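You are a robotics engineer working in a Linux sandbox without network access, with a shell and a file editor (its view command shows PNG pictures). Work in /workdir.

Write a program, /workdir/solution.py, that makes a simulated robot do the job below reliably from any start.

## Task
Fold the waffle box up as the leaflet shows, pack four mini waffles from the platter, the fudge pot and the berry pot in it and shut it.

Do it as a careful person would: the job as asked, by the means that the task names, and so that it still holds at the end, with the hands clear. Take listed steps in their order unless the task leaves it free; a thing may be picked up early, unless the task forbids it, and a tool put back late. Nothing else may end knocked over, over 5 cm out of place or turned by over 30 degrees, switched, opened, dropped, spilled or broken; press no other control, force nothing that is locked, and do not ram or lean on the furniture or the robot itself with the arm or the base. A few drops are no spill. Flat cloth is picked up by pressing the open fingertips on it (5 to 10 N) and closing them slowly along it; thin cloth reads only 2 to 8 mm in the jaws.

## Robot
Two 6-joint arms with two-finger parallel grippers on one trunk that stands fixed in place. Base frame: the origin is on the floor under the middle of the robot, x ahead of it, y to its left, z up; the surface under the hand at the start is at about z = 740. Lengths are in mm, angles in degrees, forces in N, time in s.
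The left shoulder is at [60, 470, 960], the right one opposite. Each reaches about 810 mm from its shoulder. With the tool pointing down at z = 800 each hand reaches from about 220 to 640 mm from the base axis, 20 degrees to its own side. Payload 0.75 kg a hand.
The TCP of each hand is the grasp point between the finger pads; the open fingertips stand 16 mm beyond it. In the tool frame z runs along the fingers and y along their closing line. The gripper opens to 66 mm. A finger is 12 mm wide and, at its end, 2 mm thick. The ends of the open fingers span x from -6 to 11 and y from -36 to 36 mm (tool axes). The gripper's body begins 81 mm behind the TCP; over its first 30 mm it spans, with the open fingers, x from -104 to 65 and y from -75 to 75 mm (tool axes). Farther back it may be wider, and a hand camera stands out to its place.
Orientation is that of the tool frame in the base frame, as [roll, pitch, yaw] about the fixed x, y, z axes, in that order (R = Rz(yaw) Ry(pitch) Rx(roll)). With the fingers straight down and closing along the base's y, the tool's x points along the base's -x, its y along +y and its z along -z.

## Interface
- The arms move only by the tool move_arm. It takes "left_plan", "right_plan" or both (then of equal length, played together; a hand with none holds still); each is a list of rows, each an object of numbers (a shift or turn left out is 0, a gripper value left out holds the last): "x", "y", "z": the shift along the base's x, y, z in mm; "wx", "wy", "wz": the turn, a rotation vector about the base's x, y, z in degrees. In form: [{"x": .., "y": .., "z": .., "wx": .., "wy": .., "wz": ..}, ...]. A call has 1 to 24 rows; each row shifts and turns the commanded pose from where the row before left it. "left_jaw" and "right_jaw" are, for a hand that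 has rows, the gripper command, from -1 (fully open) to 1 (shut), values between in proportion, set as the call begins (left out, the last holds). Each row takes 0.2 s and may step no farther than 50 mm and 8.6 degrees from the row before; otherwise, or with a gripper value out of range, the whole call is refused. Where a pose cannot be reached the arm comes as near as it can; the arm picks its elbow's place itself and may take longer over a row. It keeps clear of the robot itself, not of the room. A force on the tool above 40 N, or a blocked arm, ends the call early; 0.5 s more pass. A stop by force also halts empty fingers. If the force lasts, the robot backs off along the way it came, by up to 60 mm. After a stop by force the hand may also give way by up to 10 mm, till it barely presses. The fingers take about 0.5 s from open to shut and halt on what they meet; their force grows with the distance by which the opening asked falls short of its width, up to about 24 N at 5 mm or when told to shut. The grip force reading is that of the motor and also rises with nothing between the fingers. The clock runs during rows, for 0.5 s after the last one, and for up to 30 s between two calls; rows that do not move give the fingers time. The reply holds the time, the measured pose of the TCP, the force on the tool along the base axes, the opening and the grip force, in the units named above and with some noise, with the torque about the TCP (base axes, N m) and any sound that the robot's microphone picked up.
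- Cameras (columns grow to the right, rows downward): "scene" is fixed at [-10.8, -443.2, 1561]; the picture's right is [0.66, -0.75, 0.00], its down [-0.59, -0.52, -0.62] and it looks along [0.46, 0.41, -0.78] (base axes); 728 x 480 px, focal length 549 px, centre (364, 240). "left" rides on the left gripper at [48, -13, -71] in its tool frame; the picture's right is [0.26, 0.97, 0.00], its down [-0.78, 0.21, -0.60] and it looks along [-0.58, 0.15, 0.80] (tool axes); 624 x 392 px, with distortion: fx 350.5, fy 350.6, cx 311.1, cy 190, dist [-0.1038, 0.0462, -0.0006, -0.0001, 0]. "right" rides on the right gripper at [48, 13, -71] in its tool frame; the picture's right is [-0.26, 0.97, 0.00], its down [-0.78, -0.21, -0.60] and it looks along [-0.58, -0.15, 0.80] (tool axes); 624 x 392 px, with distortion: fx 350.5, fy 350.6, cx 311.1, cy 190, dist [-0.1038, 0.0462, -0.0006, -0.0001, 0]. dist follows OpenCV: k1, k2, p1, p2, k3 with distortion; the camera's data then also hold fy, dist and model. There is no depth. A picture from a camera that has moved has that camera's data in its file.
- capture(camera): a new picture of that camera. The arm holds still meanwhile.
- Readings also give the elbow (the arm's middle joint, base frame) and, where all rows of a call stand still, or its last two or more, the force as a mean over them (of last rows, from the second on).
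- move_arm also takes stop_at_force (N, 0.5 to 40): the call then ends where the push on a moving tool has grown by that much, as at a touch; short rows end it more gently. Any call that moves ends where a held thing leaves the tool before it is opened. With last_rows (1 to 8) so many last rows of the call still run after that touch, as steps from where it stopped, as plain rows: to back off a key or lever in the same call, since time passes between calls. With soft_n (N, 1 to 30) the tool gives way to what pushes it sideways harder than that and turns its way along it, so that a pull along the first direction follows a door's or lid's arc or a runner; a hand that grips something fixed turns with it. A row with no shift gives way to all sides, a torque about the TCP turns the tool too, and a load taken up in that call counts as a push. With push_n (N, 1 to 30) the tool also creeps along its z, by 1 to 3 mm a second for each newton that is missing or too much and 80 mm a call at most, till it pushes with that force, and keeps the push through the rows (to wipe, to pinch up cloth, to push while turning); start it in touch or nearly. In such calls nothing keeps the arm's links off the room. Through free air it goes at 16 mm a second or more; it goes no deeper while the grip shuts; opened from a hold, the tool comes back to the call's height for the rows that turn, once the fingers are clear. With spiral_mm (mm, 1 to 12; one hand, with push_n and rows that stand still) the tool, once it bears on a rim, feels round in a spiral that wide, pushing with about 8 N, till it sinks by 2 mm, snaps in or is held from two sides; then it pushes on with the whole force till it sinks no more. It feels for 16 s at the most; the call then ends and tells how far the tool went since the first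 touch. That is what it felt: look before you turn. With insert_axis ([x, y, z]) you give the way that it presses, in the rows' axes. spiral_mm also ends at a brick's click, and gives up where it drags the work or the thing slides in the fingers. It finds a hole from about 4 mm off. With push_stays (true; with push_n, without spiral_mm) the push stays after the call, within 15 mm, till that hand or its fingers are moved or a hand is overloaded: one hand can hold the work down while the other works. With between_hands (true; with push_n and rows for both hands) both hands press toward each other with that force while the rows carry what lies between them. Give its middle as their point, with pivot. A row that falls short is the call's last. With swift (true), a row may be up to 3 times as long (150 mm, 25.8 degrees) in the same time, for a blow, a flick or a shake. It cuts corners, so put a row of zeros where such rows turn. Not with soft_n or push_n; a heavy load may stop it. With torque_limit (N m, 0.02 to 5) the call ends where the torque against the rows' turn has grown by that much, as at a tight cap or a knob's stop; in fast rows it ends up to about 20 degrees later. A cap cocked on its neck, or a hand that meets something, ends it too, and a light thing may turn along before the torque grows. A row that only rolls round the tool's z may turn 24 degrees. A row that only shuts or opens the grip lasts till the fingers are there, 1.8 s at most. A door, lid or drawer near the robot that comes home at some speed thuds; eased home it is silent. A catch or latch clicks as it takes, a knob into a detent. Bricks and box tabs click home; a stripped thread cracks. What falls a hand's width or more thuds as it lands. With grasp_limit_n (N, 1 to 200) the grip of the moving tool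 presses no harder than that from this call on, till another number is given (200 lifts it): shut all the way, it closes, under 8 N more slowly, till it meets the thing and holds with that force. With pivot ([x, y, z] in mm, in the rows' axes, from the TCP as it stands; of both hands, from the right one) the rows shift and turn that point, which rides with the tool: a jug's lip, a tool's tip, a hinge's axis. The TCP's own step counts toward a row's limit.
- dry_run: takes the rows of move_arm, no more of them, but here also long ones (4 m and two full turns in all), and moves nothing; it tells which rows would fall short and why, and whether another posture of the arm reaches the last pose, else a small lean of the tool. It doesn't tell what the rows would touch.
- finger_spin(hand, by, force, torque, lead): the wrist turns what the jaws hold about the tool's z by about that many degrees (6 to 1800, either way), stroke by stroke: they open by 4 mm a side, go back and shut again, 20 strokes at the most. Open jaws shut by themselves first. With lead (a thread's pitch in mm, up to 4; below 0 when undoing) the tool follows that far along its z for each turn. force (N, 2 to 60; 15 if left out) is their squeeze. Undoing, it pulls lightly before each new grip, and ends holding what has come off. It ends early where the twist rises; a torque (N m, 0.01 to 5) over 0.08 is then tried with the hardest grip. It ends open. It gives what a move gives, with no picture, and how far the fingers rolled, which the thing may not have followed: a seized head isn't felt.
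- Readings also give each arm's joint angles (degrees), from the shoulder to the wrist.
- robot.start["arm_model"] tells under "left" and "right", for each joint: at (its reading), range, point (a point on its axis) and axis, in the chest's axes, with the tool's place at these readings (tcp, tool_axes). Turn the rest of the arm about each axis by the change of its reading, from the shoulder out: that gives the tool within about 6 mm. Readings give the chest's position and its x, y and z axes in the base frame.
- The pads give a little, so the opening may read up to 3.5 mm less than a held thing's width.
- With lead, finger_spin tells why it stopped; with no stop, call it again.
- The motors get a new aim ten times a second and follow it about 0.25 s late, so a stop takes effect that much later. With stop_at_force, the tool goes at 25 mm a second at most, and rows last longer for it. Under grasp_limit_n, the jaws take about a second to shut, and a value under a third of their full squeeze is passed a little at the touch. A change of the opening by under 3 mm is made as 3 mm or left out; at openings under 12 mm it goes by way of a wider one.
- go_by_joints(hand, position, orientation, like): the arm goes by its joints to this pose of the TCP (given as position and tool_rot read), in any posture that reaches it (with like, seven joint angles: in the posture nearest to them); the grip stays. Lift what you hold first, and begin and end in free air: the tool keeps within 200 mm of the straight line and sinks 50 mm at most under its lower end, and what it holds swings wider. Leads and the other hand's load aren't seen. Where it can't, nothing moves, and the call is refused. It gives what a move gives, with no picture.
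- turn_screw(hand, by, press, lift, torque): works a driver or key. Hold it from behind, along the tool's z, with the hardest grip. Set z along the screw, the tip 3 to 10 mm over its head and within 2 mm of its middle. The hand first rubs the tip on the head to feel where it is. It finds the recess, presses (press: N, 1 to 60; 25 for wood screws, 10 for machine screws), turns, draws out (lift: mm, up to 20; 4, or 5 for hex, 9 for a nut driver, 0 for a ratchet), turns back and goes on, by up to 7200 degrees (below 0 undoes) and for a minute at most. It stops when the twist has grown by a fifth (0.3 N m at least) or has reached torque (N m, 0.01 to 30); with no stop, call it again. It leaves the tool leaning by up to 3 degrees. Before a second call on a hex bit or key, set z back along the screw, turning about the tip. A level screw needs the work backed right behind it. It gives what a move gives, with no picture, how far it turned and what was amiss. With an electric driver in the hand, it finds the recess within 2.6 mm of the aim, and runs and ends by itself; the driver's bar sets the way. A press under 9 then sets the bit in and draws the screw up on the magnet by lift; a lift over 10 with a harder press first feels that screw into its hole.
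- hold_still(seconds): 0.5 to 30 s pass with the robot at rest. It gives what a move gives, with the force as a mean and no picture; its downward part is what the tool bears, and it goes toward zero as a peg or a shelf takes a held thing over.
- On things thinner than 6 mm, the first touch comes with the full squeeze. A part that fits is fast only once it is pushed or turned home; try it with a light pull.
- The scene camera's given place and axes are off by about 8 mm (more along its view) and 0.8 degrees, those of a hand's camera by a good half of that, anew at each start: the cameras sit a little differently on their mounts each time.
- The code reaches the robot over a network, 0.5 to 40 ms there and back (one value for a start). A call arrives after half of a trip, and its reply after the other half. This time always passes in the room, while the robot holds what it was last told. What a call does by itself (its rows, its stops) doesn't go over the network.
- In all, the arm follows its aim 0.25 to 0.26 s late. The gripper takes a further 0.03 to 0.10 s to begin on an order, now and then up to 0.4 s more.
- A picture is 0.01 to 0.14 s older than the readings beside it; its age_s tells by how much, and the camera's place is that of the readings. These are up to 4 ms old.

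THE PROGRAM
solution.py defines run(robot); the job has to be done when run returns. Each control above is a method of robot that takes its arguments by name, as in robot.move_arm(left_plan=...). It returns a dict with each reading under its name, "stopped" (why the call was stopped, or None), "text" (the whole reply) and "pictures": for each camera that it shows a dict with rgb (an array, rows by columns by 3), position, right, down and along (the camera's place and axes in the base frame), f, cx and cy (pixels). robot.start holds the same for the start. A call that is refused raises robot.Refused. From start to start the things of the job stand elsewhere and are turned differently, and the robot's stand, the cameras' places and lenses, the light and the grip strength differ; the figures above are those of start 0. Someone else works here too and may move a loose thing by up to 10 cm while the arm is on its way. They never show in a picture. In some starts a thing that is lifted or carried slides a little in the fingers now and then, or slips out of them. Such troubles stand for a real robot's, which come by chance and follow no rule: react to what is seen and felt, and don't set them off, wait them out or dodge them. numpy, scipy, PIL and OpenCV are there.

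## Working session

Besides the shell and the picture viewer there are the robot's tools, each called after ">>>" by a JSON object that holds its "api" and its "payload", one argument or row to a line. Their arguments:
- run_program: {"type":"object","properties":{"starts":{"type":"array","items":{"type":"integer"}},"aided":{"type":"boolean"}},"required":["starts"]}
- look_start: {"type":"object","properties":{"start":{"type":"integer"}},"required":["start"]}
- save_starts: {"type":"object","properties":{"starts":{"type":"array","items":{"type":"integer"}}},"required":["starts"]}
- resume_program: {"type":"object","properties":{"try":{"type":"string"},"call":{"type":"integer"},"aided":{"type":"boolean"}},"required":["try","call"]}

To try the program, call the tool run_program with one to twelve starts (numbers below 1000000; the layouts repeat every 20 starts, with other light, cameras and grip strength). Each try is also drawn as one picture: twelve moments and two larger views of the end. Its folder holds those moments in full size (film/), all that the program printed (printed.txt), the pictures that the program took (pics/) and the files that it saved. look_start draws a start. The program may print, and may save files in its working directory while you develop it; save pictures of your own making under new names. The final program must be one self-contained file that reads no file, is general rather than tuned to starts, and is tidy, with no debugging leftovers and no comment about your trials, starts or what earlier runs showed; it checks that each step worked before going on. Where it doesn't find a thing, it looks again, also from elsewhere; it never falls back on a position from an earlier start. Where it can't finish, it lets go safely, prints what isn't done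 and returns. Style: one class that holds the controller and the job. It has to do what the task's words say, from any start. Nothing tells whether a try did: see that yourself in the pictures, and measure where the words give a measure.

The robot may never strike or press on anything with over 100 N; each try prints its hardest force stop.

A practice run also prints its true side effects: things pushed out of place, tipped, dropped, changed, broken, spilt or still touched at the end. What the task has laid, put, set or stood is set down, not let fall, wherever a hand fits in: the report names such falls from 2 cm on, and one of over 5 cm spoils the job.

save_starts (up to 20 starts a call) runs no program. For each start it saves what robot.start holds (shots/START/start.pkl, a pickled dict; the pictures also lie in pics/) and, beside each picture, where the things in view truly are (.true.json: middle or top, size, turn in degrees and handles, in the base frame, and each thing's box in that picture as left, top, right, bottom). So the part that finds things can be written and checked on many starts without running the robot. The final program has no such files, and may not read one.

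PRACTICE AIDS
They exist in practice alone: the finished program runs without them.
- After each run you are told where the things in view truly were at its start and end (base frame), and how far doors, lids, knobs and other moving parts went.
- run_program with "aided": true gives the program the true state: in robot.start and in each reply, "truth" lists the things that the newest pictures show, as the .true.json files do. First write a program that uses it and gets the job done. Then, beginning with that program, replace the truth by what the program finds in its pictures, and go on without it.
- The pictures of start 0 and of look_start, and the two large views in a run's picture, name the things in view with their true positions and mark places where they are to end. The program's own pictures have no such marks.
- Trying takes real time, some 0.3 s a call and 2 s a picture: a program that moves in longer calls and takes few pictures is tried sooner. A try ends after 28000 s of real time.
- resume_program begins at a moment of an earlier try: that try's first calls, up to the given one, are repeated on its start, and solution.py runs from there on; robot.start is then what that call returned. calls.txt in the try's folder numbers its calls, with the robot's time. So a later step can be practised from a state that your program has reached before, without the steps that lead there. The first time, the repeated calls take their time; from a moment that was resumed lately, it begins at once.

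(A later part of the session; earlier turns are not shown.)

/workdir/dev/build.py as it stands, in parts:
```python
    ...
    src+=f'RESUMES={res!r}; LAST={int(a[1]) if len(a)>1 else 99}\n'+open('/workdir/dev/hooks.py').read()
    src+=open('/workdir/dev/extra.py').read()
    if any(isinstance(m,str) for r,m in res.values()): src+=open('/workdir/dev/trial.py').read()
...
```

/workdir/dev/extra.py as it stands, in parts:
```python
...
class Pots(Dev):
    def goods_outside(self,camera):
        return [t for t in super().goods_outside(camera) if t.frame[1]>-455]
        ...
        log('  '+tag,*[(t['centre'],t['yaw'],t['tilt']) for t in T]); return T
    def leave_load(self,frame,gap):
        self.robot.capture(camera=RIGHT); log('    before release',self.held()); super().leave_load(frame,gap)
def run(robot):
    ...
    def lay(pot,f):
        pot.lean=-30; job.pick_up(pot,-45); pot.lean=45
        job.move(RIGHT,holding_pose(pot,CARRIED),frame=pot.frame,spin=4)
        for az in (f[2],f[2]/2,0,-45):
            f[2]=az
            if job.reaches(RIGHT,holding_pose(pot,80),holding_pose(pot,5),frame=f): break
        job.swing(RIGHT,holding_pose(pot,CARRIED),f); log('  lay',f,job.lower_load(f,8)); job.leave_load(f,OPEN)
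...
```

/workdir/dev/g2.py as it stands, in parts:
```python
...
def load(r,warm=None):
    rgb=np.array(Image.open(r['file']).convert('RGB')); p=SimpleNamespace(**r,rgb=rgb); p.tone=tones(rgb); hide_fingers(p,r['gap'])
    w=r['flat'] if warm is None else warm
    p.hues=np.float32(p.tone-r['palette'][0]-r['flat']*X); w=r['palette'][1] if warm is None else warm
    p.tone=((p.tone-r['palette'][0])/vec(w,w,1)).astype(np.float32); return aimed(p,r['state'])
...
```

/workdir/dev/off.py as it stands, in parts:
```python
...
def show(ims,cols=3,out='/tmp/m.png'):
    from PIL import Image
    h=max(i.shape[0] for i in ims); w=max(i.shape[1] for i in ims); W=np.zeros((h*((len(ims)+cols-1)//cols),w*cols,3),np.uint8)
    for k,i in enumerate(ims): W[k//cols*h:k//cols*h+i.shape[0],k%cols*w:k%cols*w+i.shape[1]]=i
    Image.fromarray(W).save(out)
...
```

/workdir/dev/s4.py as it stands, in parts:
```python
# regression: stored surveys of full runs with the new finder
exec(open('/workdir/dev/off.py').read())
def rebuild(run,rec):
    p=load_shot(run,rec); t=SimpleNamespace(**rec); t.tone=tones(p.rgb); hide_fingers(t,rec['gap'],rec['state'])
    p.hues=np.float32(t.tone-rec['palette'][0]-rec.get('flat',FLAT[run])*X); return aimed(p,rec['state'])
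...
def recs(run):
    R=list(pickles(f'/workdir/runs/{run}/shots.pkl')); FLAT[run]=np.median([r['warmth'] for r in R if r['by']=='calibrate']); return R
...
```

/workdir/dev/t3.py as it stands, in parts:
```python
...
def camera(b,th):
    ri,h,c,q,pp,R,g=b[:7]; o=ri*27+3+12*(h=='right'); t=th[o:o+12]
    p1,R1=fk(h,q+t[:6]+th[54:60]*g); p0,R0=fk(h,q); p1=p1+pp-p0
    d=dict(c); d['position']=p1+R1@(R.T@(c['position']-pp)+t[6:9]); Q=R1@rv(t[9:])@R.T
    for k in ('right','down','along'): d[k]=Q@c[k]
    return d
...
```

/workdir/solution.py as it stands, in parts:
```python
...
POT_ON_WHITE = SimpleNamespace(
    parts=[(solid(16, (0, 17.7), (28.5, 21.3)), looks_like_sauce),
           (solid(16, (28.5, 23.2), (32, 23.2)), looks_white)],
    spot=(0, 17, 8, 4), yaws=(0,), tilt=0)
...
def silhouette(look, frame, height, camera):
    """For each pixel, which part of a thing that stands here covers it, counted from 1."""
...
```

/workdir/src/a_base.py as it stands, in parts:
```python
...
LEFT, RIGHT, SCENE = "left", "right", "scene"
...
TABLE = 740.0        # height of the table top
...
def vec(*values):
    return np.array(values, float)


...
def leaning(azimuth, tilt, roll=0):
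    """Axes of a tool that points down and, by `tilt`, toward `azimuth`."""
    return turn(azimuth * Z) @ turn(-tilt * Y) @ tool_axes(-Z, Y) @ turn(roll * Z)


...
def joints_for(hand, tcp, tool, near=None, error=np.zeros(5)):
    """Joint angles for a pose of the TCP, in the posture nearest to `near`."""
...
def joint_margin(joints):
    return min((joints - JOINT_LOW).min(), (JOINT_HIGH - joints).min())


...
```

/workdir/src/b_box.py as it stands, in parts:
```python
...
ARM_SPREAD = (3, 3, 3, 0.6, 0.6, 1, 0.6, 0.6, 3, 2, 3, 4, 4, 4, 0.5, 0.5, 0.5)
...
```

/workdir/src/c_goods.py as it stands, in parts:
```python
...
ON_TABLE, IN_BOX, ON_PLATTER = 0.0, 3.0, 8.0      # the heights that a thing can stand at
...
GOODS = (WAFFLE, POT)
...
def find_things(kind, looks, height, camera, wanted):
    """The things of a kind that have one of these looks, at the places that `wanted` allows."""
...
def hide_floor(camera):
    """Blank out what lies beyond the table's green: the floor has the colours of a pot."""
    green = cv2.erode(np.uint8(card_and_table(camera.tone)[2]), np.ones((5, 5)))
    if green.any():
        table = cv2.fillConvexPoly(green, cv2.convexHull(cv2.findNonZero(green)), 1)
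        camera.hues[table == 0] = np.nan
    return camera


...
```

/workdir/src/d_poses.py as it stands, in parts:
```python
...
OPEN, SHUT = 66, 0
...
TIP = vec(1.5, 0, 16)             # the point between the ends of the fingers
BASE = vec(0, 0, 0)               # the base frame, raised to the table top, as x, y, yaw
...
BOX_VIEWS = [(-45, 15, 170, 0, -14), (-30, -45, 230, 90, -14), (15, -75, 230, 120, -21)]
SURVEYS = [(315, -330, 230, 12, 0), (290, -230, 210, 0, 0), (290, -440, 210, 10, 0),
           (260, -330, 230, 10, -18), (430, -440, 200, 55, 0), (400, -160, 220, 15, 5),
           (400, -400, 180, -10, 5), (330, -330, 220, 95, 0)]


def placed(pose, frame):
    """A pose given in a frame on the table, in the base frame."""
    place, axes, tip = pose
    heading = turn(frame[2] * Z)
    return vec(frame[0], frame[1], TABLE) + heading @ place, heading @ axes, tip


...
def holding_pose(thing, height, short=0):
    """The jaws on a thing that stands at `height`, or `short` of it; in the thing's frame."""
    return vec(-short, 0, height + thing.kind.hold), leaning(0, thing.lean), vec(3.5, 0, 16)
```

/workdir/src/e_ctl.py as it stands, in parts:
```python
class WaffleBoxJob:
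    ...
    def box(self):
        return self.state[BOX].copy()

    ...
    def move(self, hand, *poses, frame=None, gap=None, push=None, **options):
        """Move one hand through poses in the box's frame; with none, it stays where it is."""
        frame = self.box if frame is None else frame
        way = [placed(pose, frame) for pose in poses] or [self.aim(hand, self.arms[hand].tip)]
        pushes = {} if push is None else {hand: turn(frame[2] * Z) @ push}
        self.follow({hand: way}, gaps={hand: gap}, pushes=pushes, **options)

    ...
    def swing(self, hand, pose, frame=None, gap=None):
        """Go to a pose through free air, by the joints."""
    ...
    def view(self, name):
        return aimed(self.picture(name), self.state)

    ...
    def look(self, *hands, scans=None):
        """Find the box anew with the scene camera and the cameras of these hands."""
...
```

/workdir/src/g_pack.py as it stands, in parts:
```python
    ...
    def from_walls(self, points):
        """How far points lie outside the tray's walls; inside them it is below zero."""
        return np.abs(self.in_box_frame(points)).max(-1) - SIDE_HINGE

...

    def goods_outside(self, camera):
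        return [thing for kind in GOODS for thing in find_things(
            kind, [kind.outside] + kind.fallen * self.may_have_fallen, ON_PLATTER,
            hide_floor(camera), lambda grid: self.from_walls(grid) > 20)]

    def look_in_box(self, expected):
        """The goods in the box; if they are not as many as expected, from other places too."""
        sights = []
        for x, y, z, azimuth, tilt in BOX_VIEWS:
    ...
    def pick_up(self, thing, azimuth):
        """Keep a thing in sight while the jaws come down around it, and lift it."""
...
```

View /tmp/m.png

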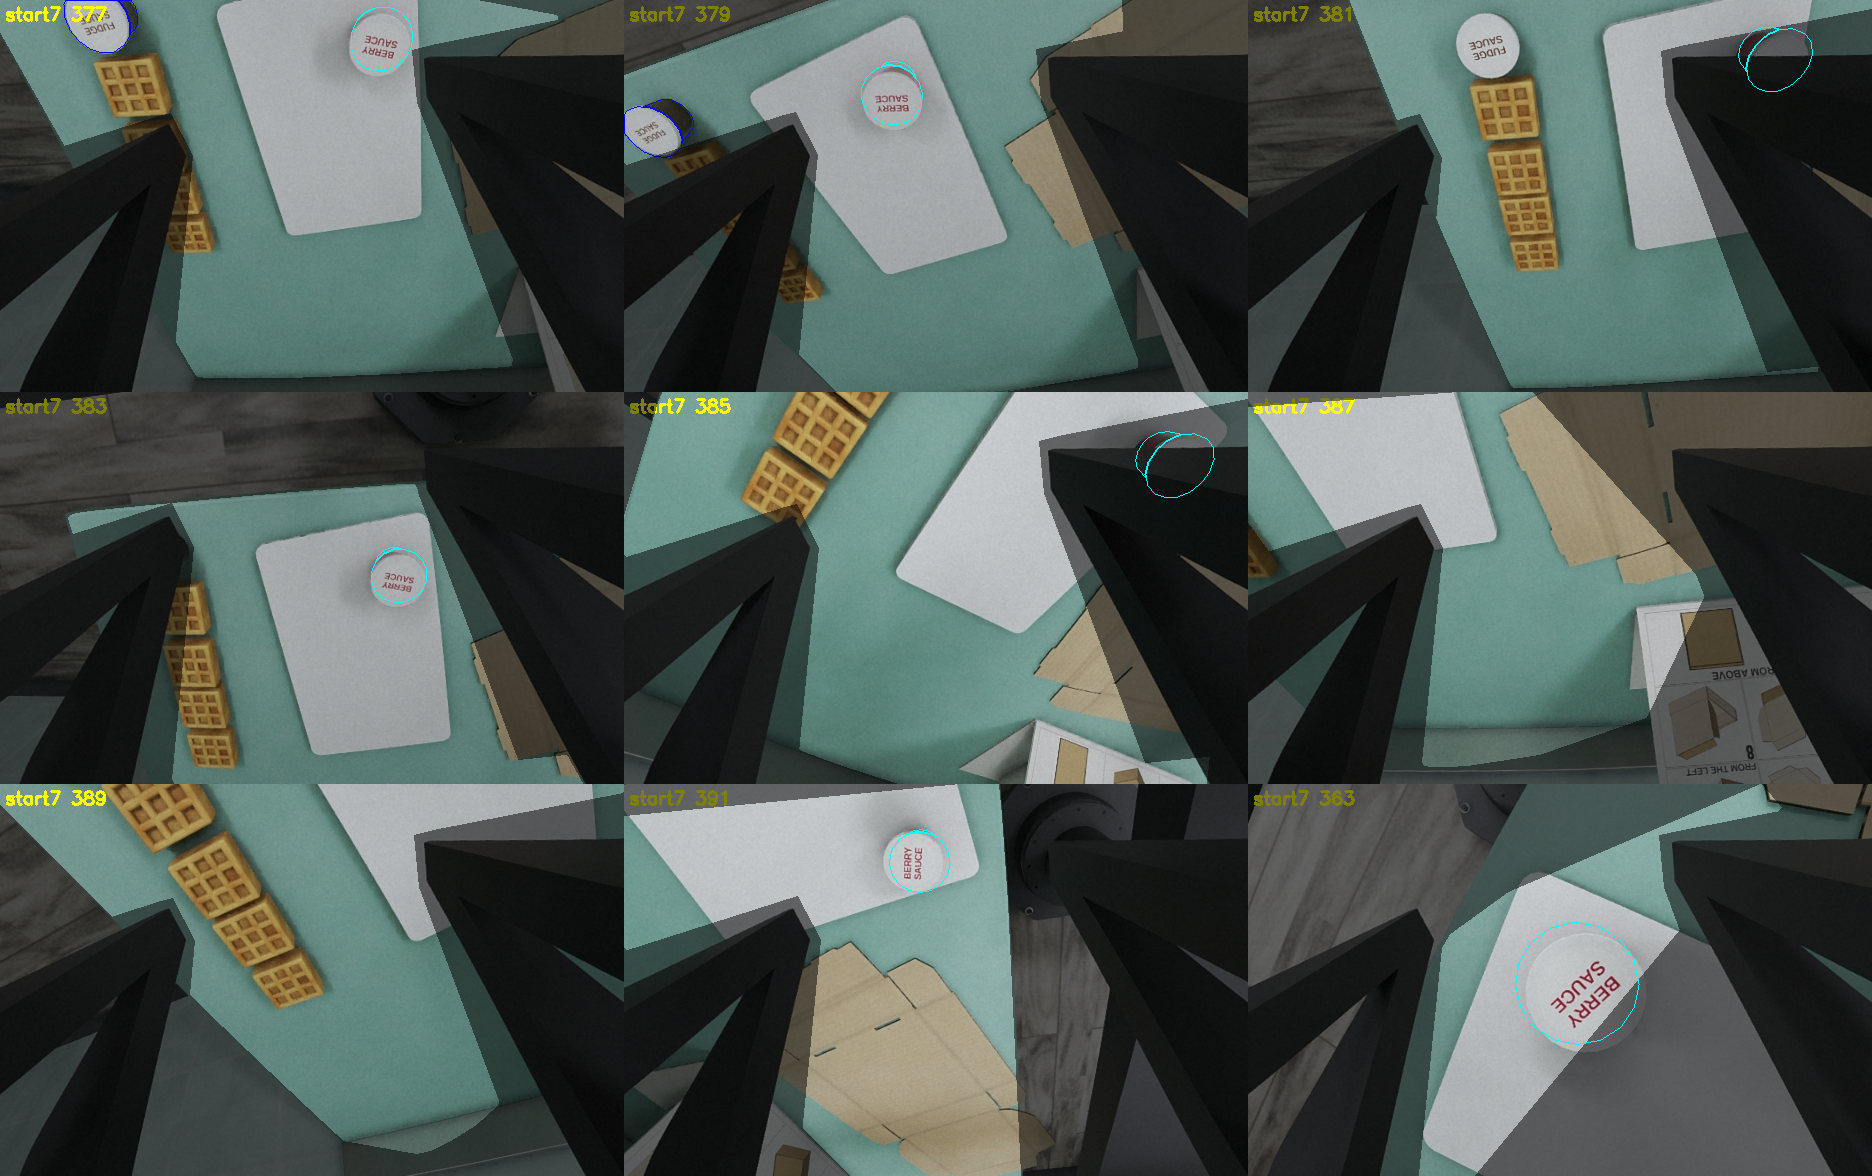

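```bash
cd /workdir; cat > dev/cover.py <<'E'
__name__='x'; exec(open('/workdir/dev/s4.py').read())
run='124_start7'; R=recs(run); r=next(r for r in R if r['by']=='seek'); base=rebuild(run,r); MASK=~np.isnan(base.hues[...,0])
M=np.array([[-0.26,0.97,0],[-0.78,-0.21,-0.6],[-0.58,-0.15,0.8]]).T; M=Rotation.from_matrix(M).as_matrix()
def cam_at(v):
    place,axes,tip=placed((vec(*v[:3]),leaning(v[3],v[4]),TIP),BASE); tcp=place-axes@tip
    c=SimpleNamespace(**vars(base)); c.eye=tcp+axes@vec(48,13,-71); c.axes=axes@M; return c,tcp,axes
XS=np.arange(320,681,30); YS=np.arange(-490,-139,35)
def cover(v):
    c,_,_=cam_at(v); out=np.zeros((len(XS),len(YS)),bool)
    for i,x in enumerate(XS):
        for j,y in enumerate(YS):
            p=vec(x,y,TABLE+20); d=(p-c.eye)@c.axes
            if d[2]<50 or abs(d[0]/d[2])>.85 or abs(d[1]/d[2])>.55: continue
            s=silhouette(POT_ON_WHITE,vec(x,y,0),8,c); px=(np.linalg.norm(p-c.eye)/c.focal[0])**2
            out[i,j]=((s==1)&MASK).sum()*px>230 and ((s>0)&MASK).sum()>.85*(s>0).sum()
    return out
def margin(v):
    c,tcp,axes=cam_at(v)
    try: return joint_margin(joints_for(RIGHT,tcp,axes,None,np.zeros(len(ARM_SPREAD))))
    except RuntimeError: return -9
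if __name__=='x':
    C=[cover(v) for v in SURVEYS]; print('y',YS); tot=sum(c*1 for c in C)
    for x,row in zip(XS,tot): print(x,row)
    print([c.sum() for c in C],[round(margin(v)) for v in SURVEYS])
    cands=[(x,y,z,az,t) for x in (230,260,300,360,420) for y in (-560,-500,-440,-380,-320,-260,-200) for z in (130,170) for az in (-40,-15,10,35,60,85) for t in (0,15)]
    cands=[v for v in cands if margin(v)>8]; print(len(cands))
    CC={v:cover(v) for v in cands}; pickle.dump(CC,open('/tmp/CC.pkl','wb'))
    for k in range(4):
        best=max(CC,key=lambda v:(CC[v]*(tot==0)*3+CC[v]*(tot==1)).sum()); tot=tot+CC[best]; print(best,round(margin(best)),CC[best].sum(),'zero',(tot==0).sum(),'one',(tot==1).sum())
    for x,row in zip(XS,tot): print(x,row)
E
time python3 dev/cover.py; grep -n "def leaning" -A6 src/a_base.py
```

```text
y [-490 -455 -420 -385 -350 -315 -280 -245 -210 -175 -140]
320 [1 0 0 0 1 0 0 0 1 1 1]
350 [1 1 0 0 0 0 0 0 1 1 1]
380 [1 1 1 0 0 1 0 0 1 1 1]
410 [2 2 3 2 4 2 2 4 2 2 1]
440 [2 2 3 3 5 4 5 4 3 2 1]
470 [2 3 3 5 6 6 5 5 2 1 1]
500 [3 3 4 6 7 6 4 5 5 3 1]
530 [4 4 6 6 6 6 4 5 5 4 3]
560 [3 5 6 6 5 6 6 5 5 5 3]
590 [2 4 5 5 4 4 5 4 4 4 3]
620 [4 4 4 5 4 4 4 4 4 4 4]
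650 [4 4 4 5 4 4 5 5 4 4 4]
680 [4 4 4 5 5 4 5 5 4 4 4]
[np.int64(84), np.int64(90), np.int64(64), np.int64(54), np.int64(61), np.int64(41), np.int64(33), np.int64(28)] [52, 55, 48, 37, 55, 50, 63, 53]
840
(230, -560, 130, 60, 15) 31 120 zero 0 one 16
(230, -560, 130, 60, 0) 31 65 zero 0 one 0
(230, -560, 130, -40, 0) 31 0 zero 0 one 0
(230, -560, 130, -40, 0) 31 0 zero 0 one 0
320 [3 2 2 2 3 2 2 2 3 3 3]
350 [3 3 2 2 2 2 2 2 3 3 3]
380 [3 3 3 2 2 3 2 2 3 3 2]
410 [4 4 5 4 6 4 4 6 4 3 2]
440 [2 4 5 5 7 6 7 6 4 3 2]
470 [2 5 5 7 8 8 7 6 3 2 2]
500 [3 3 6 8 9 8 5 6 6 4 2]
530 [4 4 8 8 8 7 5 6 6 5 4]
560 [3 5 7 8 7 7 7 6 6 6 4]
590 [2 4 5 7 5 5 6 5 5 5 4]
620 [4 4 4 6 5 5 5 5 5 5 5]
650 [4 4 4 5 5 5 6 6 5 5 5]
680 [4 4 4 5 6 5 6 6 5 5 5]
68:def leaning(azimuth, tilt, roll=0):
69-    """Axes of a tool that points down and, by `tilt`, toward `azimuth`."""
70-    return turn(azimuth * Z) @ turn(-tilt * Y) @ tool_axes(-Z, Y) @ turn(roll * Z)
71-
72-
73-def twist(axis, point):
74-    """Motion per degree about a line, as (turn, shift of the origin)."""
real	0m57.827s
user	0m57.854s
sys	0m0.139s
```

```bash
cd /workdir; python3 - <<'E'
src=open('/workdir/dev/cover.py').read().split("if __name__=='x'")[0]; exec(src)
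CC=pickle.load(open('/tmp/CC.pkl','rb')); tot=sum(cover(v)*1 for v in SURVEYS); near=np.zeros_like(tot,bool); near[:3]=True
for v in sorted(CC,key=lambda v:-(CC[v]*near*3+CC[v]).sum())[:16]: print(v,round(margin(v)),(CC[v]*near).sum(),CC[v].sum())
for v in [(250,-520,130,55,12),(240,-530,140,55,12),(230,-250,130,-15,10),(220,-330,120,5,12),(220,-180,130,-35,12)]:
    c=cover(v); print(v,round(margin(v)),(c*near).sum(),c.sum()); print((c*1)[:5])
E
```

```text
(230, -560, 130, 60, 15) 31 33 120
(230, -560, 170, 60, 15) 36 33 120
(260, -560, 130, 60, 15) 36 29 120
(260, -560, 170, 60, 15) 40 29 120
(360, -560, 170, 85, 15) 58 33 101
(260, -500, 170, 60, 15) 35 31 106
(230, -500, 170, 60, 15) 31 32 102
(230, -560, 170, 60, 0) 36 33 97
(260, -560, 170, 60, 0) 41 30 104
(260, -500, 130, 60, 15) 30 30 103
(360, -560, 130, 85, 15) 55 31 98
(230, -500, 130, 60, 15) 25 30 99
(360, -560, 170, 85, 0) 58 30 98
(260, -500, 170, 60, 0) 38 29 97
(230, -500, 170, 60, 0) 33 31 89
(260, -440, 170, 60, 15) 32 30 89
(250, -520, 130, 55, 12) 30 27 114
[[1 1 1 1 1 1 1 0 0 0 0]
 [1 1 1 1 1 1 1 1 1 0 0]
 [1 1 1 1 1 1 1 1 1 1 1]
 [0 1 1 1 1 1 1 1 1 1 1]
 [0 1 1 1 1 1 1 1 1 1 1]]
(240, -530, 140, 55, 12) 30 28 116
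[[1 1 1 1 1 1 1 0 0 0 0]
 [1 1 1 1 1 1 1 1 1 1 0]
 [1 1 1 1 1 1 1 1 1 1 1]
 [0 1 1 1 1 1 1 1 1 1 1]
 [0 1 1 1 1 1 1 1 1 1 1]]
(230, -250, 130, -15, 10) 45 17 96
[[0 0 0 1 1 1 1 1 0 0 0]
 [0 0 1 1 1 1 1 1 0 0 0]
 [0 0 1 1 1 1 1 1 0 0 0]
 [0 1 1 1 1 1 1 1 0 0 0]
 [1 1 1 1 1 1 1 1 0 0 0]]
(220, -330, 120, 5, 12) 27 14 103
[[0 0 0 1 1 1 1 0 0 0 0]
 [0 0 1 1 1 1 1 0 0 0 0]
 [0 0 1 1 1 1 1 0 0 0 0]
 [0 1 1 1 1 1 1 1 0 0 0]
 [0 1 1 1 1 1 1 1 0 0 0]]
(220, -180, 130, -35, 12) 60 26 93
[[1 1 1 1 1 1 1 1 1 0 0]
 [1 1 1 1 1 1 1 1 1 0 0]
 [1 1 1 1 1 1 1 1 0 0 0]
 [1 1 1 1 1 1 1 1 0 0 0]
 [1 1 1 1 1 1 1 1 0 0 0]]
```

```bash
cd /workdir; python3 - <<'E'
def sub(f,a,b,n=1):
    s=open(f).read(); assert s.count(a)>=1,(f,a); assert n==0 or s.count(a)==n,(f,a,s.count(a)); open(f,'w').write(s.replace(a,b))
sub('src/d_poses.py','''SURVEYS = [(315, -330, 230, 12, 0), (290, -230, 210, 0, 0), (290, -440, 210, 10, 0),
           (260, -330, 230, 10, -18), (430, -440, 200, 55, 0), (400, -160, 220, 15, 5),
           (400, -400, 180, -10, 5), (330, -330, 220, 95, 0)]
''','''SURVEYS = [(315, -330, 230, 12, 0), (230, -560, 170, 60, 15), (290, -230, 210, 0, 0),
           (290, -440, 210, 10, 0), (360, -560, 170, 85, 15), (260, -330, 230, 10, -18),
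           (430, -440, 200, 55, 0), (400, -160, 220, 15, 5), (330, -330, 220, 95, 0)]
''')
sub('src/g_pack.py','''    def goods_outside(self, camera):
        return [thing for kind in GOODS for thing in find_things(
            kind, [kind.outside] + kind.fallen * self.may_have_fallen, ON_PLATTER,
            hide_floor(camera), lambda grid: self.from_walls(grid) > 20)]
''','''    def goods_outside(self, camera):
        def wanted(grid):
            return (self.from_walls(grid) > 20) & (grid[..., 1] < self.box[1] + 60)

        hide_floor(camera)
        return [thing for kind in GOODS for thing in find_things(
            kind, [kind.outside] + kind.fallen * self.may_have_fallen, ON_PLATTER, camera, wanted)]
''')
sub('src/c_goods.py','''        camera.hues[table == 0] = np.nan
    return camera
''','''        camera.hues[table == 0] = np.nan
''')
sub('dev/off.py','from PIL import Image\ndef load_shot','''_hf=hide_floor
def hide_floor(c): _hf(c); return c
from PIL import Image\ndef load_shot''')
sub('dev/extra.py','''    def leave_load(self,frame,gap):''','''    blind=False
    def sight(self,thing,camera,within):
        return thing.frame if thing.lean<0 and thing.look.tilt==0 else super().sight(thing,camera,within)
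    def leave_load(self,frame,gap):''')
sub('dev/extra.py','''pot.lean=-30; job.pick_up(pot,-45); pot.lean=45''','''job.swing(RIGHT,holding_pose(pot,67,35),pot.frame,OPEN); pot.frame=job.sight(pot,job.view(RIGHT),15); job.move(RIGHT,holding_pose(pot,130,35),frame=pot.frame)
        pot.lean=-30; job.pick_up(pot,-45); pot.lean=45''')
E
python3 dev/build.py dev
```

```text
2011 lines
```

>>> {"api": "run_program", "payload": {
  "starts": [0,1,2,5,7,11],
  "aided": true
}}

```text
start 0: the program ran to its end; ended at 1029 s after 819 calls; force stops 0; side effects: none; picture: runs/125_start0/film.png
truly, at the start (base frame, mm): waffle box middle [478.0, 57.0, 741.0], turned 1.0 degrees; mini waffle middle [482.0, -252.0, 758.0], turned -79.0 degrees; waffle box inside top [478.0, 59.0, 743.0], turned 1.0 degrees; mini waffle middle [417.0, -353.0, 758.0], turned -80.0 degrees; mini waffle middle [501.0, -334.0, 758.0], turned -74.0 degrees; mini waffle middle [398.0, -272.0, 758.0], turned -75.0 degrees; fudge pot middle [566.0, -233.0, 764.0], turned -68.0 degrees; berry pot middle [585.0, -315.0, 764.0], turned -88.0 degrees; waffle box left side middle [361.0, 55.0, 741.0], turned to 0.0 degrees (shut 90.0, open 0.0); waffle box left front ear middle [363.0, -67.0, 741.0], turned to -0.0 degrees (shut 90.0, open 0.0); waffle box left back ear middle [359.0, 177.0, 741.0], turned to 0.0 degrees (shut 90.0, open 0.0); waffle box front wall middle [480.0, -65.0, 741.0], turned to -0.0 degrees (shut 90.0, open 0.0); waffle box wall top middle [480.0, -94.0, 741.0], turned to -0.0 degrees (shut 90.0, open 0.0); waffle box back wall middle [476.0, 179.0, 741.0], turned to -0.0 degrees (shut 90.0, open 0.0); waffle box inner wall middle [481.0, -123.0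, 741.0], turned to 0.0 degrees (shut 90.0, open 0.0); platter middle [490.0, -293.0, 744.0], turned -77.0 degrees
truly, at the end (base frame, mm): waffle box middle [478.0, 57.0, 741.0], turned 1.0 degrees; mini waffle middle [558.0, -489.0, 750.0], turned -90.0 degrees; waffle box inside top [478.0, 59.0, 743.0], turned 1.0 degrees; mini waffle middle [501.0, -490.0, 750.0], turned -90.0 degrees; mini waffle middle [438.0, -490.0, 750.0], turned -90.0 degrees; mini waffle middle [380.0, -490.0, 750.0], turned -90.0 degrees; fudge pot middle [319.0, -490.0, 756.0], turned -77.0 degrees; berry pot middle [409.0, -348.0, 764.0], turned -31.0 degrees; waffle box left lid wing middle [367.0, 298.0, 741.0], turned to 0.0 degrees (shut 90.0, open 0.0); waffle box lid flap middle [472.0, 409.0, 741.0], turned to 0.0 degrees (shut 90.0, open 0.0); waffle box lid middle [474.0, 296.0, 741.0], turned to 0.0 degrees (shut 90.0, open 0.0); platter middle [490.0, -293.0, 744.0], turned -77.0 degrees; waffle box left back ear middle [359.0, 177.0, 741.0], turned to 0.0 degrees (shut 90.0, open 0.0); waffle box back wall middle [476.0, 179.0, 741.0], turned to -0.0 degrees (shut 90.0, open 0.0); waffle box right lid wing middle [581.0, 301.0, 741.0], turned to 0.0 degrees (shut 90.0, open 0.0); waffle box inner wall middle [481.0, -123.0, 741.0], turned to 0.0 degrees (shut 90.0, open 0.0)
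truly, parts that move: waffle box left side turns from 90 (shut) to 0 (open) degrees: 0 at the start, 0 to 0 on the way, 0 at the end; waffle box left front ear turns from 90 (shut) to 0 (open) degrees: -0 at the start, -0 to -0 on the way, -0 at the end; waffle box left back ear turns from 90 (shut) to 0 (open) degrees: 0 at the start, 0 to 0 on the way, 0 at the end; waffle box front wall turns from 90 (shut) to 0 (open) degrees: -0 at the start, -0 to -0 on the way, -0 at the end; waffle box wall top turns from 90 (shut) to 0 (open) degrees: -0 at the start, -0 to -0 on the way, -0 at the end; waffle box back wall turns from 90 (shut) to 0 (open) degrees: -0 at the start, -0 to -0 on the way, -0 at the end; waffle box inner wall turns from 90 (shut) to 0 (open) degrees: 0 at the start, 0 to 0 on the way, 0 at the end; waffle box left lid wing turns from 90 (shut) to 0 (open) degrees: 0 at the start, 0 to 0 on the way, 0 at the end
While trying to take: a finger meets something beside the pot.
done

start 1: the program ran to its end; ended at 1063 s after 840 calls; force stops 0; side effects: none; picture: runs/125_start1/film.png
truly, at the start (base frame, mm): waffle box middle [486.0, 53.0, 741.0], turned -7.0 degrees; mini waffle middle [416.0, -368.0, 758.0], turned -79.0 degrees; waffle box inside top [486.0, 55.0, 743.0], turned -7.0 degrees; mini waffle middle [479.0, -266.0, 758.0], turned -78.0 degrees; mini waffle middle [499.0, -348.0, 758.0], turned -73.0 degrees; mini waffle middle [395.0, -287.0, 758.0], turned -74.0 degrees; fudge pot middle [562.0, -245.0, 764.0], turned -67.0 degrees; berry pot middle [582.0, -327.0, 764.0], turned -87.0 degrees; waffle box left front ear middle [355.0, -55.0, 741.0], turned to -0.0 degrees (shut 90.0, open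 0.0); waffle box left side middle [369.0, 66.0, 741.0], turned to 0.0 degrees (shut 90.0, open 0.0); waffle box front wall middle [472.0, -69.0, 741.0], turned to -0.0 degrees (shut 90.0, open 0.0); waffle box wall top middle [468.0, -97.0, 741.0], turned to -0.0 degrees (shut 90.0, open 0.0); waffle box inner wall middle [465.0, -126.0, 741.0], turned to 0.0 degrees (shut 90.0, open 0.0); waffle box left back ear middle [383.0, 187.0, 741.0], turned to 0.0 degrees (shut 90.0, open 0.0); platter middle [488.0, -307.0, 744.0], turned -76.0 degrees; waffle box back wall middle [500.0, 174.0, 741.0], turned to -0.0 degrees (shut 90.0, open 0.0)
truly, at the end (base frame, mm): waffle box middle [486.0, 53.0, 741.0], turned -7.0 degrees; mini waffle middle [566.0, -491.0, 750.0], turned -90.0 degrees; waffle box inside top [486.0, 55.0, 743.0], turned -7.0 degrees; mini waffle middle [509.0, -492.0, 750.0], turned -91.0 degrees; mini waffle middle [447.0, -491.0, 750.0], turned -90.0 degrees; mini waffle middle [388.0, -490.0, 750.0], turned -90.0 degrees; fudge pot middle [327.0, -491.0, 756.0], turned -77.0 degrees; berry pot middle [410.0, -362.0, 764.0], turned 120.0 degrees; waffle box left lid wing middle [407.0, 306.0, 741.0], turned to 0.0 degrees (shut 90.0, open 0.0); platter middle [488.0, -307.0, 744.0], turned -76.0 degrees; waffle box lid flap middle [526.0, 402.0, 741.0], turned to 0.0 degrees (shut 90.0, open 0.0); waffle box lid middle [513.0, 291.0, 741.0], turned to 0.0 degrees (shut 90.0, open 0.0); waffle box left back ear middle [383.0, 187.0, 741.0], turned to 0.0 degrees (shut 90.0, open 0.0); waffle box back wall middle [500.0, 174.0, 741.0], turned to -0.0 degrees (shut 90.0, open 0.0); waffle box right lid wing middle [620.0, 282.0, 741.0], turned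 to 0.0 degrees (shut 90.0, open 0.0); waffle box inner wall middle [465.0, -126.0, 741.0], turned to 0.0 degrees (shut 90.0, open 0.0)
truly, parts that move: waffle box left front ear turns from 90 (shut) to 0 (open) degrees: -0 at the start, -0 to -0 on the way, -0 at the end; waffle box left side turns from 90 (shut) to 0 (open) degrees: 0 at the start, 0 to 0 on the way, 0 at the end; waffle box front wall turns from 90 (shut) to 0 (open) degrees: -0 at the start, -0 to -0 on the way, -0 at the end; waffle box wall top turns from 90 (shut) to 0 (open) degrees: -0 at the start, -0 to -0 on the way, -0 at the end; waffle box inner wall turns from 90 (shut) to 0 (open) degrees: 0 at the start, 0 to 0 on the way, 0 at the end; waffle box left back ear turns from 90 (shut) to 0 (open) degrees: 0 at the start, 0 to 0 on the way, 0 at the end; waffle box back wall turns from 90 (shut) to 0 (open) degrees: -0 at the start, -0 to -0 on the way, -0 at the end; waffle box left lid wing turns from 90 (shut) to 0 (open) degrees: 0 at the start, 0 to 0 on the way, 0 at the end
done

start 2: the program ran to its end; ended at 1144 s after 881 calls; force stops 0; side effects: none; picture: runs/125_start2/film.png
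truly, at the start (base frame, mm): waffle box middle [441.0, 104.0, 741.0], turned -8.0 degrees; mini waffle middle [466.0, -248.0, 758.0], turned -94.0 degrees; waffle box inside top [441.0, 106.0, 743.0], turned -8.0 degrees; mini waffle middle [378.0, -329.0, 758.0], turned -95.0 degrees; mini waffle middle [464.0, -332.0, 758.0], turned -89.0 degrees; mini waffle middle [381.0, -245.0, 758.0], turned -90.0 degrees; fudge pot middle [552.0, -251.0, 764.0], turned -83.0 degrees; berry pot middle [550.0, -335.0, 764.0], turned -103.0 degrees; platter middle [464.0, -290.0, 744.0], turned -92.0 degrees; waffle box left front ear middle [307.0, 0.0, 741.0], turned to -0.0 degrees (shut 90.0, open 0.0); waffle box left side middle [325.0, 121.0, 741.0], turned to 0.0 degrees (shut 90.0, open 0.0); waffle box front wall middle [423.0, -17.0, 741.0], turned to -0.0 degrees (shut 90.0, open 0.0); waffle box wall top middle [419.0, -45.0, 741.0], turned to -0.0 degrees (shut 90.0, open 0.0); waffle box inner wall middle [415.0, -74.0, 741.0], turned to 0.0 degrees (shut 90.0, open 0.0); waffle box left back ear middle [342.0, 241.0, 741.0], turned to 0.0 degrees (shut 90.0, open 0.0); waffle box right front ear middle [539.0, -34.0, 741.0], turned to -0.0 degrees (shut 90.0, open 0.0)
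truly, at the end (base frame, mm): waffle box middle [441.0, 104.0, 741.0], turned -8.0 degrees; mini waffle middle [569.0, -489.0, 750.0], turned -90.0 degrees; waffle box inside top [441.0, 106.0, 743.0], turned -8.0 degrees; mini waffle middle [507.0, -488.0, 750.0], turned -90.0 degrees; mini waffle middle [447.0, -490.0, 750.0], turned -89.0 degrees; mini waffle middle [388.0, -489.0, 750.0], turned -90.0 degrees; fudge pot middle [330.0, -491.0, 756.0], turned -95.0 degrees; berry pot middle [456.0, -326.0, 764.0], turned -155.0 degrees; waffle box left lid wing middle [369.0, 360.0, 741.0], turned to 0.0 degrees (shut 90.0, open 0.0); waffle box lid middle [475.0, 341.0, 741.0], turned to 0.0 degrees (shut 90.0, open 0.0); waffle box left back ear middle [342.0, 241.0, 741.0], turned to 0.0 degrees (shut 90.0, open 0.0); platter middle [464.0, -290.0, 744.0], turned -92.0 degrees; waffle box lid flap middle [491.0, 452.0, 741.0], turned to 0.0 degrees (shut 90.0, open 0.0); waffle box back wall middle [458.0, 225.0, 741.0], turned to -0.0 degrees (shut 90.0, open 0.0); waffle box right lid wing middle [581.0, 329.0, 741.0], turned to 0.0 degrees (shut 90.0, open 0.0); waffle box left side middle [325.0, 121.0, 741.0], turned to 0.0 degrees (shut 90.0, open 0.0)
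truly, parts that move: waffle box left front ear turns from 90 (shut) to 0 (open) degrees: -0 at the start, -0 to -0 on the way, -0 at the end; waffle box left side turns from 90 (shut) to 0 (open) degrees: 0 at the start, 0 to 0 on the way, 0 at the end; waffle box front wall turns from 90 (shut) to 0 (open) degrees: -0 at the start, -0 to -0 on the way, -0 at the end; waffle box wall top turns from 90 (shut) to 0 (open) degrees: -0 at the start, -0 to -0 on the way, -0 at the end; waffle box inner wall turns from 90 (shut) to 0 (open) degrees: 0 at the start, 0 to 0 on the way, 0 at the end; waffle box left back ear turns from 90 (shut) to 0 (open) degrees: 0 at the start, 0 to 0 on the way, 0 at the end; waffle box right front ear turns from 90 (shut) to 0 (open) degrees: -0 at the start, -0 to -0 on the way, -0 at the end; waffle box left lid wing turns from 90 (shut) to 0 (open) degrees: 0 at the start, 0 to 0 on the way, 0 at the end
While trying to take: the pot is not in the jaws.
While trying to take: the pot is not in the jaws.
While trying to take: the pot is no longer where it was.
While trying to take: the pot is no longer where it was.
done

start 5: the program ran to its end; ended at 1320 s after 1027 calls; force stops 0; side effects: none; picture: runs/125_start5/film.png
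truly, at the start (base frame, mm): waffle box middle [456.0, 29.0, 741.0], turned -1.0 degrees; mini waffle middle [456.0, -351.0, 758.0], turned -71.0 degrees; waffle box inside top [457.0, 31.0, 743.0], turned -1.0 degrees; mini waffle middle [433.0, -270.0, 758.0], turned -76.0 degrees; mini waffle middle [373.0, -375.0, 758.0], turned -77.0 degrees; mini waffle middle [350.0, -294.0, 758.0], turned -72.0 degrees; fudge pot middle [516.0, -247.0, 764.0], turned -65.0 degrees; berry pot middle [539.0, -327.0, 764.0], turned -85.0 degrees; waffle box left side middle [339.0, 31.0, 741.0], turned to 0.0 degrees (shut 90.0, open 0.0); waffle box left front ear middle [337.0, -91.0, 741.0], turned to -0.0 degrees (shut 90.0, open 0.0); waffle box front wall middle [454.0, -93.0, 741.0], turned to -0.0 degrees (shut 90.0, open 0.0); waffle box wall top middle [454.0, -122.0, 741.0], turned to -0.0 degrees (shut 90.0, open 0.0); waffle box left back ear middle [342.0, 153.0, 741.0], turned to 0.0 degrees (shut 90.0, open 0.0); platter middle [443.0, -311.0, 744.0], turned -74.0 degrees; waffle box inner wall middle [453.0, -150.0, 741.0], turned to 0.0 degrees (shut 90.0, open 0.0); waffle box back wall middle [459.0, 151.0, 741.0], turned to -0.0 degrees (shut 90.0, open 0.0)
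truly, at the end (base frame, mm): waffle box middle [456.0, 29.0, 741.0], turned -1.0 degrees; mini waffle middle [565.0, -489.0, 750.0], turned -90.0 degrees; waffle box inside top [457.0, 31.0, 743.0], turned -1.0 degrees; mini waffle middle [505.0, -489.0, 750.0], turned -91.0 degrees; mini waffle middle [446.0, -489.0, 750.0], turned -90.0 degrees; mini waffle middle [382.0, -490.0, 750.0], turned -91.0 degrees; fudge pot middle [325.0, -490.0, 756.0], turned -75.0 degrees; berry pot middle [367.0, -368.0, 764.0], turned 29.0 degrees; waffle box left lid wing middle [354.0, 274.0, 741.0], turned to 0.0 degrees (shut 90.0, open 0.0); waffle box lid flap middle [463.0, 381.0, 741.0], turned to 0.0 degrees (shut 90.0, open 0.0); platter middle [444.0, -311.0, 744.0], turned -74.0 degrees; waffle box lid middle [461.0, 268.0, 741.0], turned to 0.0 degrees (shut 90.0, open 0.0); waffle box left back ear middle [342.0, 153.0, 741.0], turned to 0.0 degrees (shut 90.0, open 0.0); waffle box right lid wing middle [568.0, 270.0, 741.0], turned to 0.0 degrees (shut 90.0, open 0.0); waffle box inner wall middle [453.0, -150.0, 741.0], turned to 0.0 degrees (shut 90.0, open 0.0); waffle box back wall middle [459.0, 151.0, 741.0], turned to -0.0 degrees (shut 90.0, open 0.0)
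truly, parts that move: waffle box left side turns from 90 (shut) to 0 (open) degrees: 0 at the start, 0 to 0 on the way, 0 at the end; waffle box left front ear turns from 90 (shut) to 0 (open) degrees: -0 at the start, -0 to -0 on the way, -0 at the end; waffle box front wall turns from 90 (shut) to 0 (open) degrees: -0 at the start, -0 to -0 on the way, -0 at the end; waffle box wall top turns from 90 (shut) to 0 (open) degrees: -0 at the start, -0 to -0 on the way, -0 at the end; waffle box left back ear turns from 90 (shut) to 0 (open) degrees: 0 at the start, 0 to 0 on the way, 0 at the end; waffle box inner wall turns from 90 (shut) to 0 (open) degrees: 0 at the start, 0 to 0 on the way, 0 at the end; waffle box back wall turns from 90 (shut) to 0 (open) degrees: -0 at the start, -0 to -0 on the way, -0 at the end; waffle box left lid wing turns from 90 (shut) to 0 (open) degrees: 0 at the start, 0 to 0 on the way, 0 at the end
While trying to aside: the waffle is no longer where it was.
While trying to take: the pot is not in the jaws.
While trying to take: the pot is no longer where it was.
While trying to take: the pot is no longer where it was.
While trying to take: the pot is no longer where it was.
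While trying to take: the pot is no longer where it was.
done

start 7: the program ran to its end; ended at 1609 s after 1242 calls; force stops 0; side effects: none; picture: runs/125_start7/film.png
truly, at the start (base frame, mm): waffle box middle [439.0, 25.0, 741.0], turned 20.0 degrees; mini waffle middle [343.0, -276.0, 758.0], turned -80.0 degrees; waffle box inside top [439.0, 27.0, 743.0], turned 20.0 degrees; mini waffle middle [355.0, -359.0, 758.0], turned -85.0 degrees; mini waffle middle [440.0, -347.0, 758.0], turned -79.0 degrees; mini waffle middle [428.0, -264.0, 758.0], turned -84.0 degrees; fudge pot middle [513.0, -252.0, 764.0], turned -73.0 degrees; berry pot middle [525.0, -335.0, 764.0], turned -93.0 degrees; waffle box left side middle [329.0, -15.0, 741.0], turned to 0.0 degrees (shut 90.0, open 0.0); waffle box left front ear middle [372.0, -130.0, 741.0], turned to -0.0 degrees (shut 90.0, open 0.0); waffle box left back ear middle [287.0, 99.0, 741.0], turned to 0.0 degrees (shut 90.0, open 0.0); waffle box front wall middle [482.0, -89.0, 741.0], turned to -0.0 degrees (shut 90.0, open 0.0); waffle box back wall middle [397.0, 140.0, 741.0], turned to -0.0 degrees (shut 90.0, open 0.0); waffle box wall top middle [492.0, -116.0, 741.0], turned to -0.0 degrees (shut 90.0, open 0.0); waffle box inner wall middle [502.0, -143.0, 741.0], turned to 0.0 degrees (shut 90.0, open 0.0); platter middle [433.0, -306.0, 744.0], turned -82.0 degrees
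truly, at the end (base frame, mm): waffle box middle [439.0, 25.0, 741.0], turned 20.0 degrees; mini waffle middle [558.0, -487.0, 750.0], turned -90.0 degrees; waffle box inside top [439.0, 27.0, 743.0], turned 20.0 degrees; mini waffle middle [495.0, -487.0, 750.0], turned -90.0 degrees; mini waffle middle [436.0, -487.0, 750.0], turned -90.0 degrees; mini waffle middle [374.0, -486.0, 750.0], turned -90.0 degrees; fudge pot middle [317.0, -488.0, 756.0], turned -82.0 degrees; berry pot middle [350.0, -352.0, 764.0], turned 178.0 degrees; waffle box lid flap middle [316.0, 355.0, 741.0], turned to 0.0 degrees (shut 90.0, open 0.0); platter middle [433.0, -306.0, 744.0], turned -82.0 degrees; waffle box lid middle [356.0, 250.0, 741.0], turned to 0.0 degrees (shut 90.0, open 0.0); waffle box right lid wing middle [455.0, 290.0, 741.0], turned to 0.0 degrees (shut 90.0, open 0.0); waffle box left lid wing middle [254.0, 216.0, 741.0], turned to 0.0 degrees (shut 90.0, open 0.0); waffle box left front ear middle [372.0, -130.0, 741.0], turned to -0.0 degrees (shut 90.0, open 0.0); waffle box back wall middle [397.0, 140.0, 741.0], turned to -0.0 degrees (shut 90.0, open 0.0); waffle box right back ear middle [506.0, 180.0, 741.0], turned to 0.0 degrees (shut 90.0, open 0.0)
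truly, parts that move: waffle box left side turns from 90 (shut) to 0 (open) degrees: 0 at the start, 0 to 0 on the way, 0 at the end; waffle box left front ear turns from 90 (shut) to 0 (open) degrees: -0 at the start, -0 to -0 on the way, -0 at the end; waffle box left back ear turns from 90 (shut) to 0 (open) degrees: 0 at the start, 0 to 0 on the way, 0 at the end; waffle box front wall turns from 90 (shut) to 0 (open) degrees: -0 at the start, -0 to -0 on the way, -0 at the end; waffle box back wall turns from 90 (shut) to 0 (open) degrees: -0 at the start, -0 to -0 on the way, -0 at the end; waffle box wall top turns from 90 (shut) to 0 (open) degrees: -0 at the start, -0 to -0 on the way, -0 at the end; waffle box inner wall turns from 90 (shut) to 0 (open) degrees: 0 at the start, 0 to 0 on the way, 0 at the end; waffle box lid flap turns from 90 (shut) to 0 (open) degrees: 0 at the start, 0 to 0 on the way, 0 at the end
While trying to take: the pot is no longer where it was.
While trying to take: the pot is no longer where it was.
While trying to take: the pot is no longer where it was.
While trying to take: the pot is no longer where it was.
While trying to take: the pot is no longer where it was.
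done

start 11: the program ran to its end; ended at 1261 s after 1002 calls; force stops 0; side effects: none; picture: runs/125_start11/film.png
truly, at the start (base frame, mm): waffle box middle [412.0, 48.0, 741.0], turned -7.0 degrees; mini waffle middle [353.0, -316.0, 758.0], turned -101.0 degrees; waffle box inside top [412.0, 50.0, 743.0], turned -7.0 degrees; mini waffle middle [449.0, -245.0, 758.0], turned -100.0 degrees; mini waffle middle [438.0, -328.0, 758.0], turned -95.0 degrees; mini waffle middle [364.0, -233.0, 758.0], turned -96.0 degrees; fudge pot middle [535.0, -256.0, 764.0], turned -89.0 degrees; berry pot middle [523.0, -339.0, 764.0], turned -109.0 degrees; waffle box left front ear middle [280.0, -58.0, 741.0], turned to -0.0 degrees (shut 90.0, open 0.0); waffle box left side middle [296.0, 63.0, 741.0], turned to 0.0 degrees (shut 90.0, open 0.0); platter middle [443.0, -286.0, 744.0], turned -98.0 degrees; waffle box front wall middle [396.0, -73.0, 741.0], turned to -0.0 degrees (shut 90.0, open 0.0); waffle box wall top middle [393.0, -102.0, 741.0], turned to -0.0 degrees (shut 90.0, open 0.0); waffle box inner wall middle [389.0, -130.0, 741.0], turned to 0.0 degrees (shut 90.0, open 0.0); waffle box left back ear middle [311.0, 184.0, 741.0], turned to 0.0 degrees (shut 90.0, open 0.0); waffle box back wall middle [428.0, 170.0, 741.0], turned to -0.0 degrees (shut 90.0, open 0.0)
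truly, at the end (base frame, mm): waffle box middle [412.0, 48.0, 741.0], turned -7.0 degrees; mini waffle middle [560.0, -491.0, 750.0], turned -90.0 degrees; waffle box inside top [412.0, 50.0, 743.0], turned -7.0 degrees; mini waffle middle [499.0, -491.0, 750.0], turned -90.0 degrees; mini waffle middle [438.0, -491.0, 750.0], turned -90.0 degrees; mini waffle middle [378.0, -492.0, 750.0], turned -90.0 degrees; fudge pot middle [321.0, -491.0, 756.0], turned -100.0 degrees; berry pot middle [435.0, -323.0, 764.0], turned 118.0 degrees; waffle box left lid wing middle [337.0, 303.0, 741.0], turned to 0.0 degrees (shut 90.0, open 0.0); waffle box lid flap middle [457.0, 397.0, 741.0], turned to 0.0 degrees (shut 90.0, open 0.0); platter middle [443.0, -286.0, 744.0], turned -98.0 degrees; waffle box lid middle [442.0, 286.0, 741.0], turned to 0.0 degrees (shut 90.0, open 0.0); waffle box left back ear middle [311.0, 184.0, 741.0], turned to 0.0 degrees (shut 90.0, open 0.0); waffle box right lid wing middle [549.0, 275.0, 741.0], turned to 0.0 degrees (shut 90.0, open 0.0); waffle box back wall middle [428.0, 170.0, 741.0], turned to -0.0 degrees (shut 90.0, open 0.0); waffle box inner wall middle [389.0, -130.0, 741.0], turned to 0.0 degrees (shut 90.0, open 0.0)
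truly, parts that move: waffle box left front ear turns from 90 (shut) to 0 (open) degrees: -0 at the start, -0 to -0 on the way, -0 at the end; waffle box left side turns from 90 (shut) to 0 (open) degrees: 0 at the start, 0 to 0 on the way, 0 at the end; waffle box front wall turns from 90 (shut) to 0 (open) degrees: -0 at the start, -0 to -0 on the way, -0 at the end; waffle box wall top turns from 90 (shut) to 0 (open) degrees: -0 at the start, -0 to -0 on the way, -0 at the end; waffle box inner wall turns from 90 (shut) to 0 (open) degrees: 0 at the start, 0 to 0 on the way, 0 at the end; waffle box left back ear turns from 90 (shut) to 0 (open) degrees: 0 at the start, 0 to 0 on the way, 0 at the end; waffle box back wall turns from 90 (shut) to 0 (open) degrees: -0 at the start, -0 to -0 on the way, -0 at the end; waffle box left lid wing turns from 90 (shut) to 0 (open) degrees: 0 at the start, 0 to 0 on the way, 0 at the end
While trying to take: the pot is not in the jaws.
While trying to take: the pot is not in the jaws.
While trying to take: the pot is no longer where it was.
done
```

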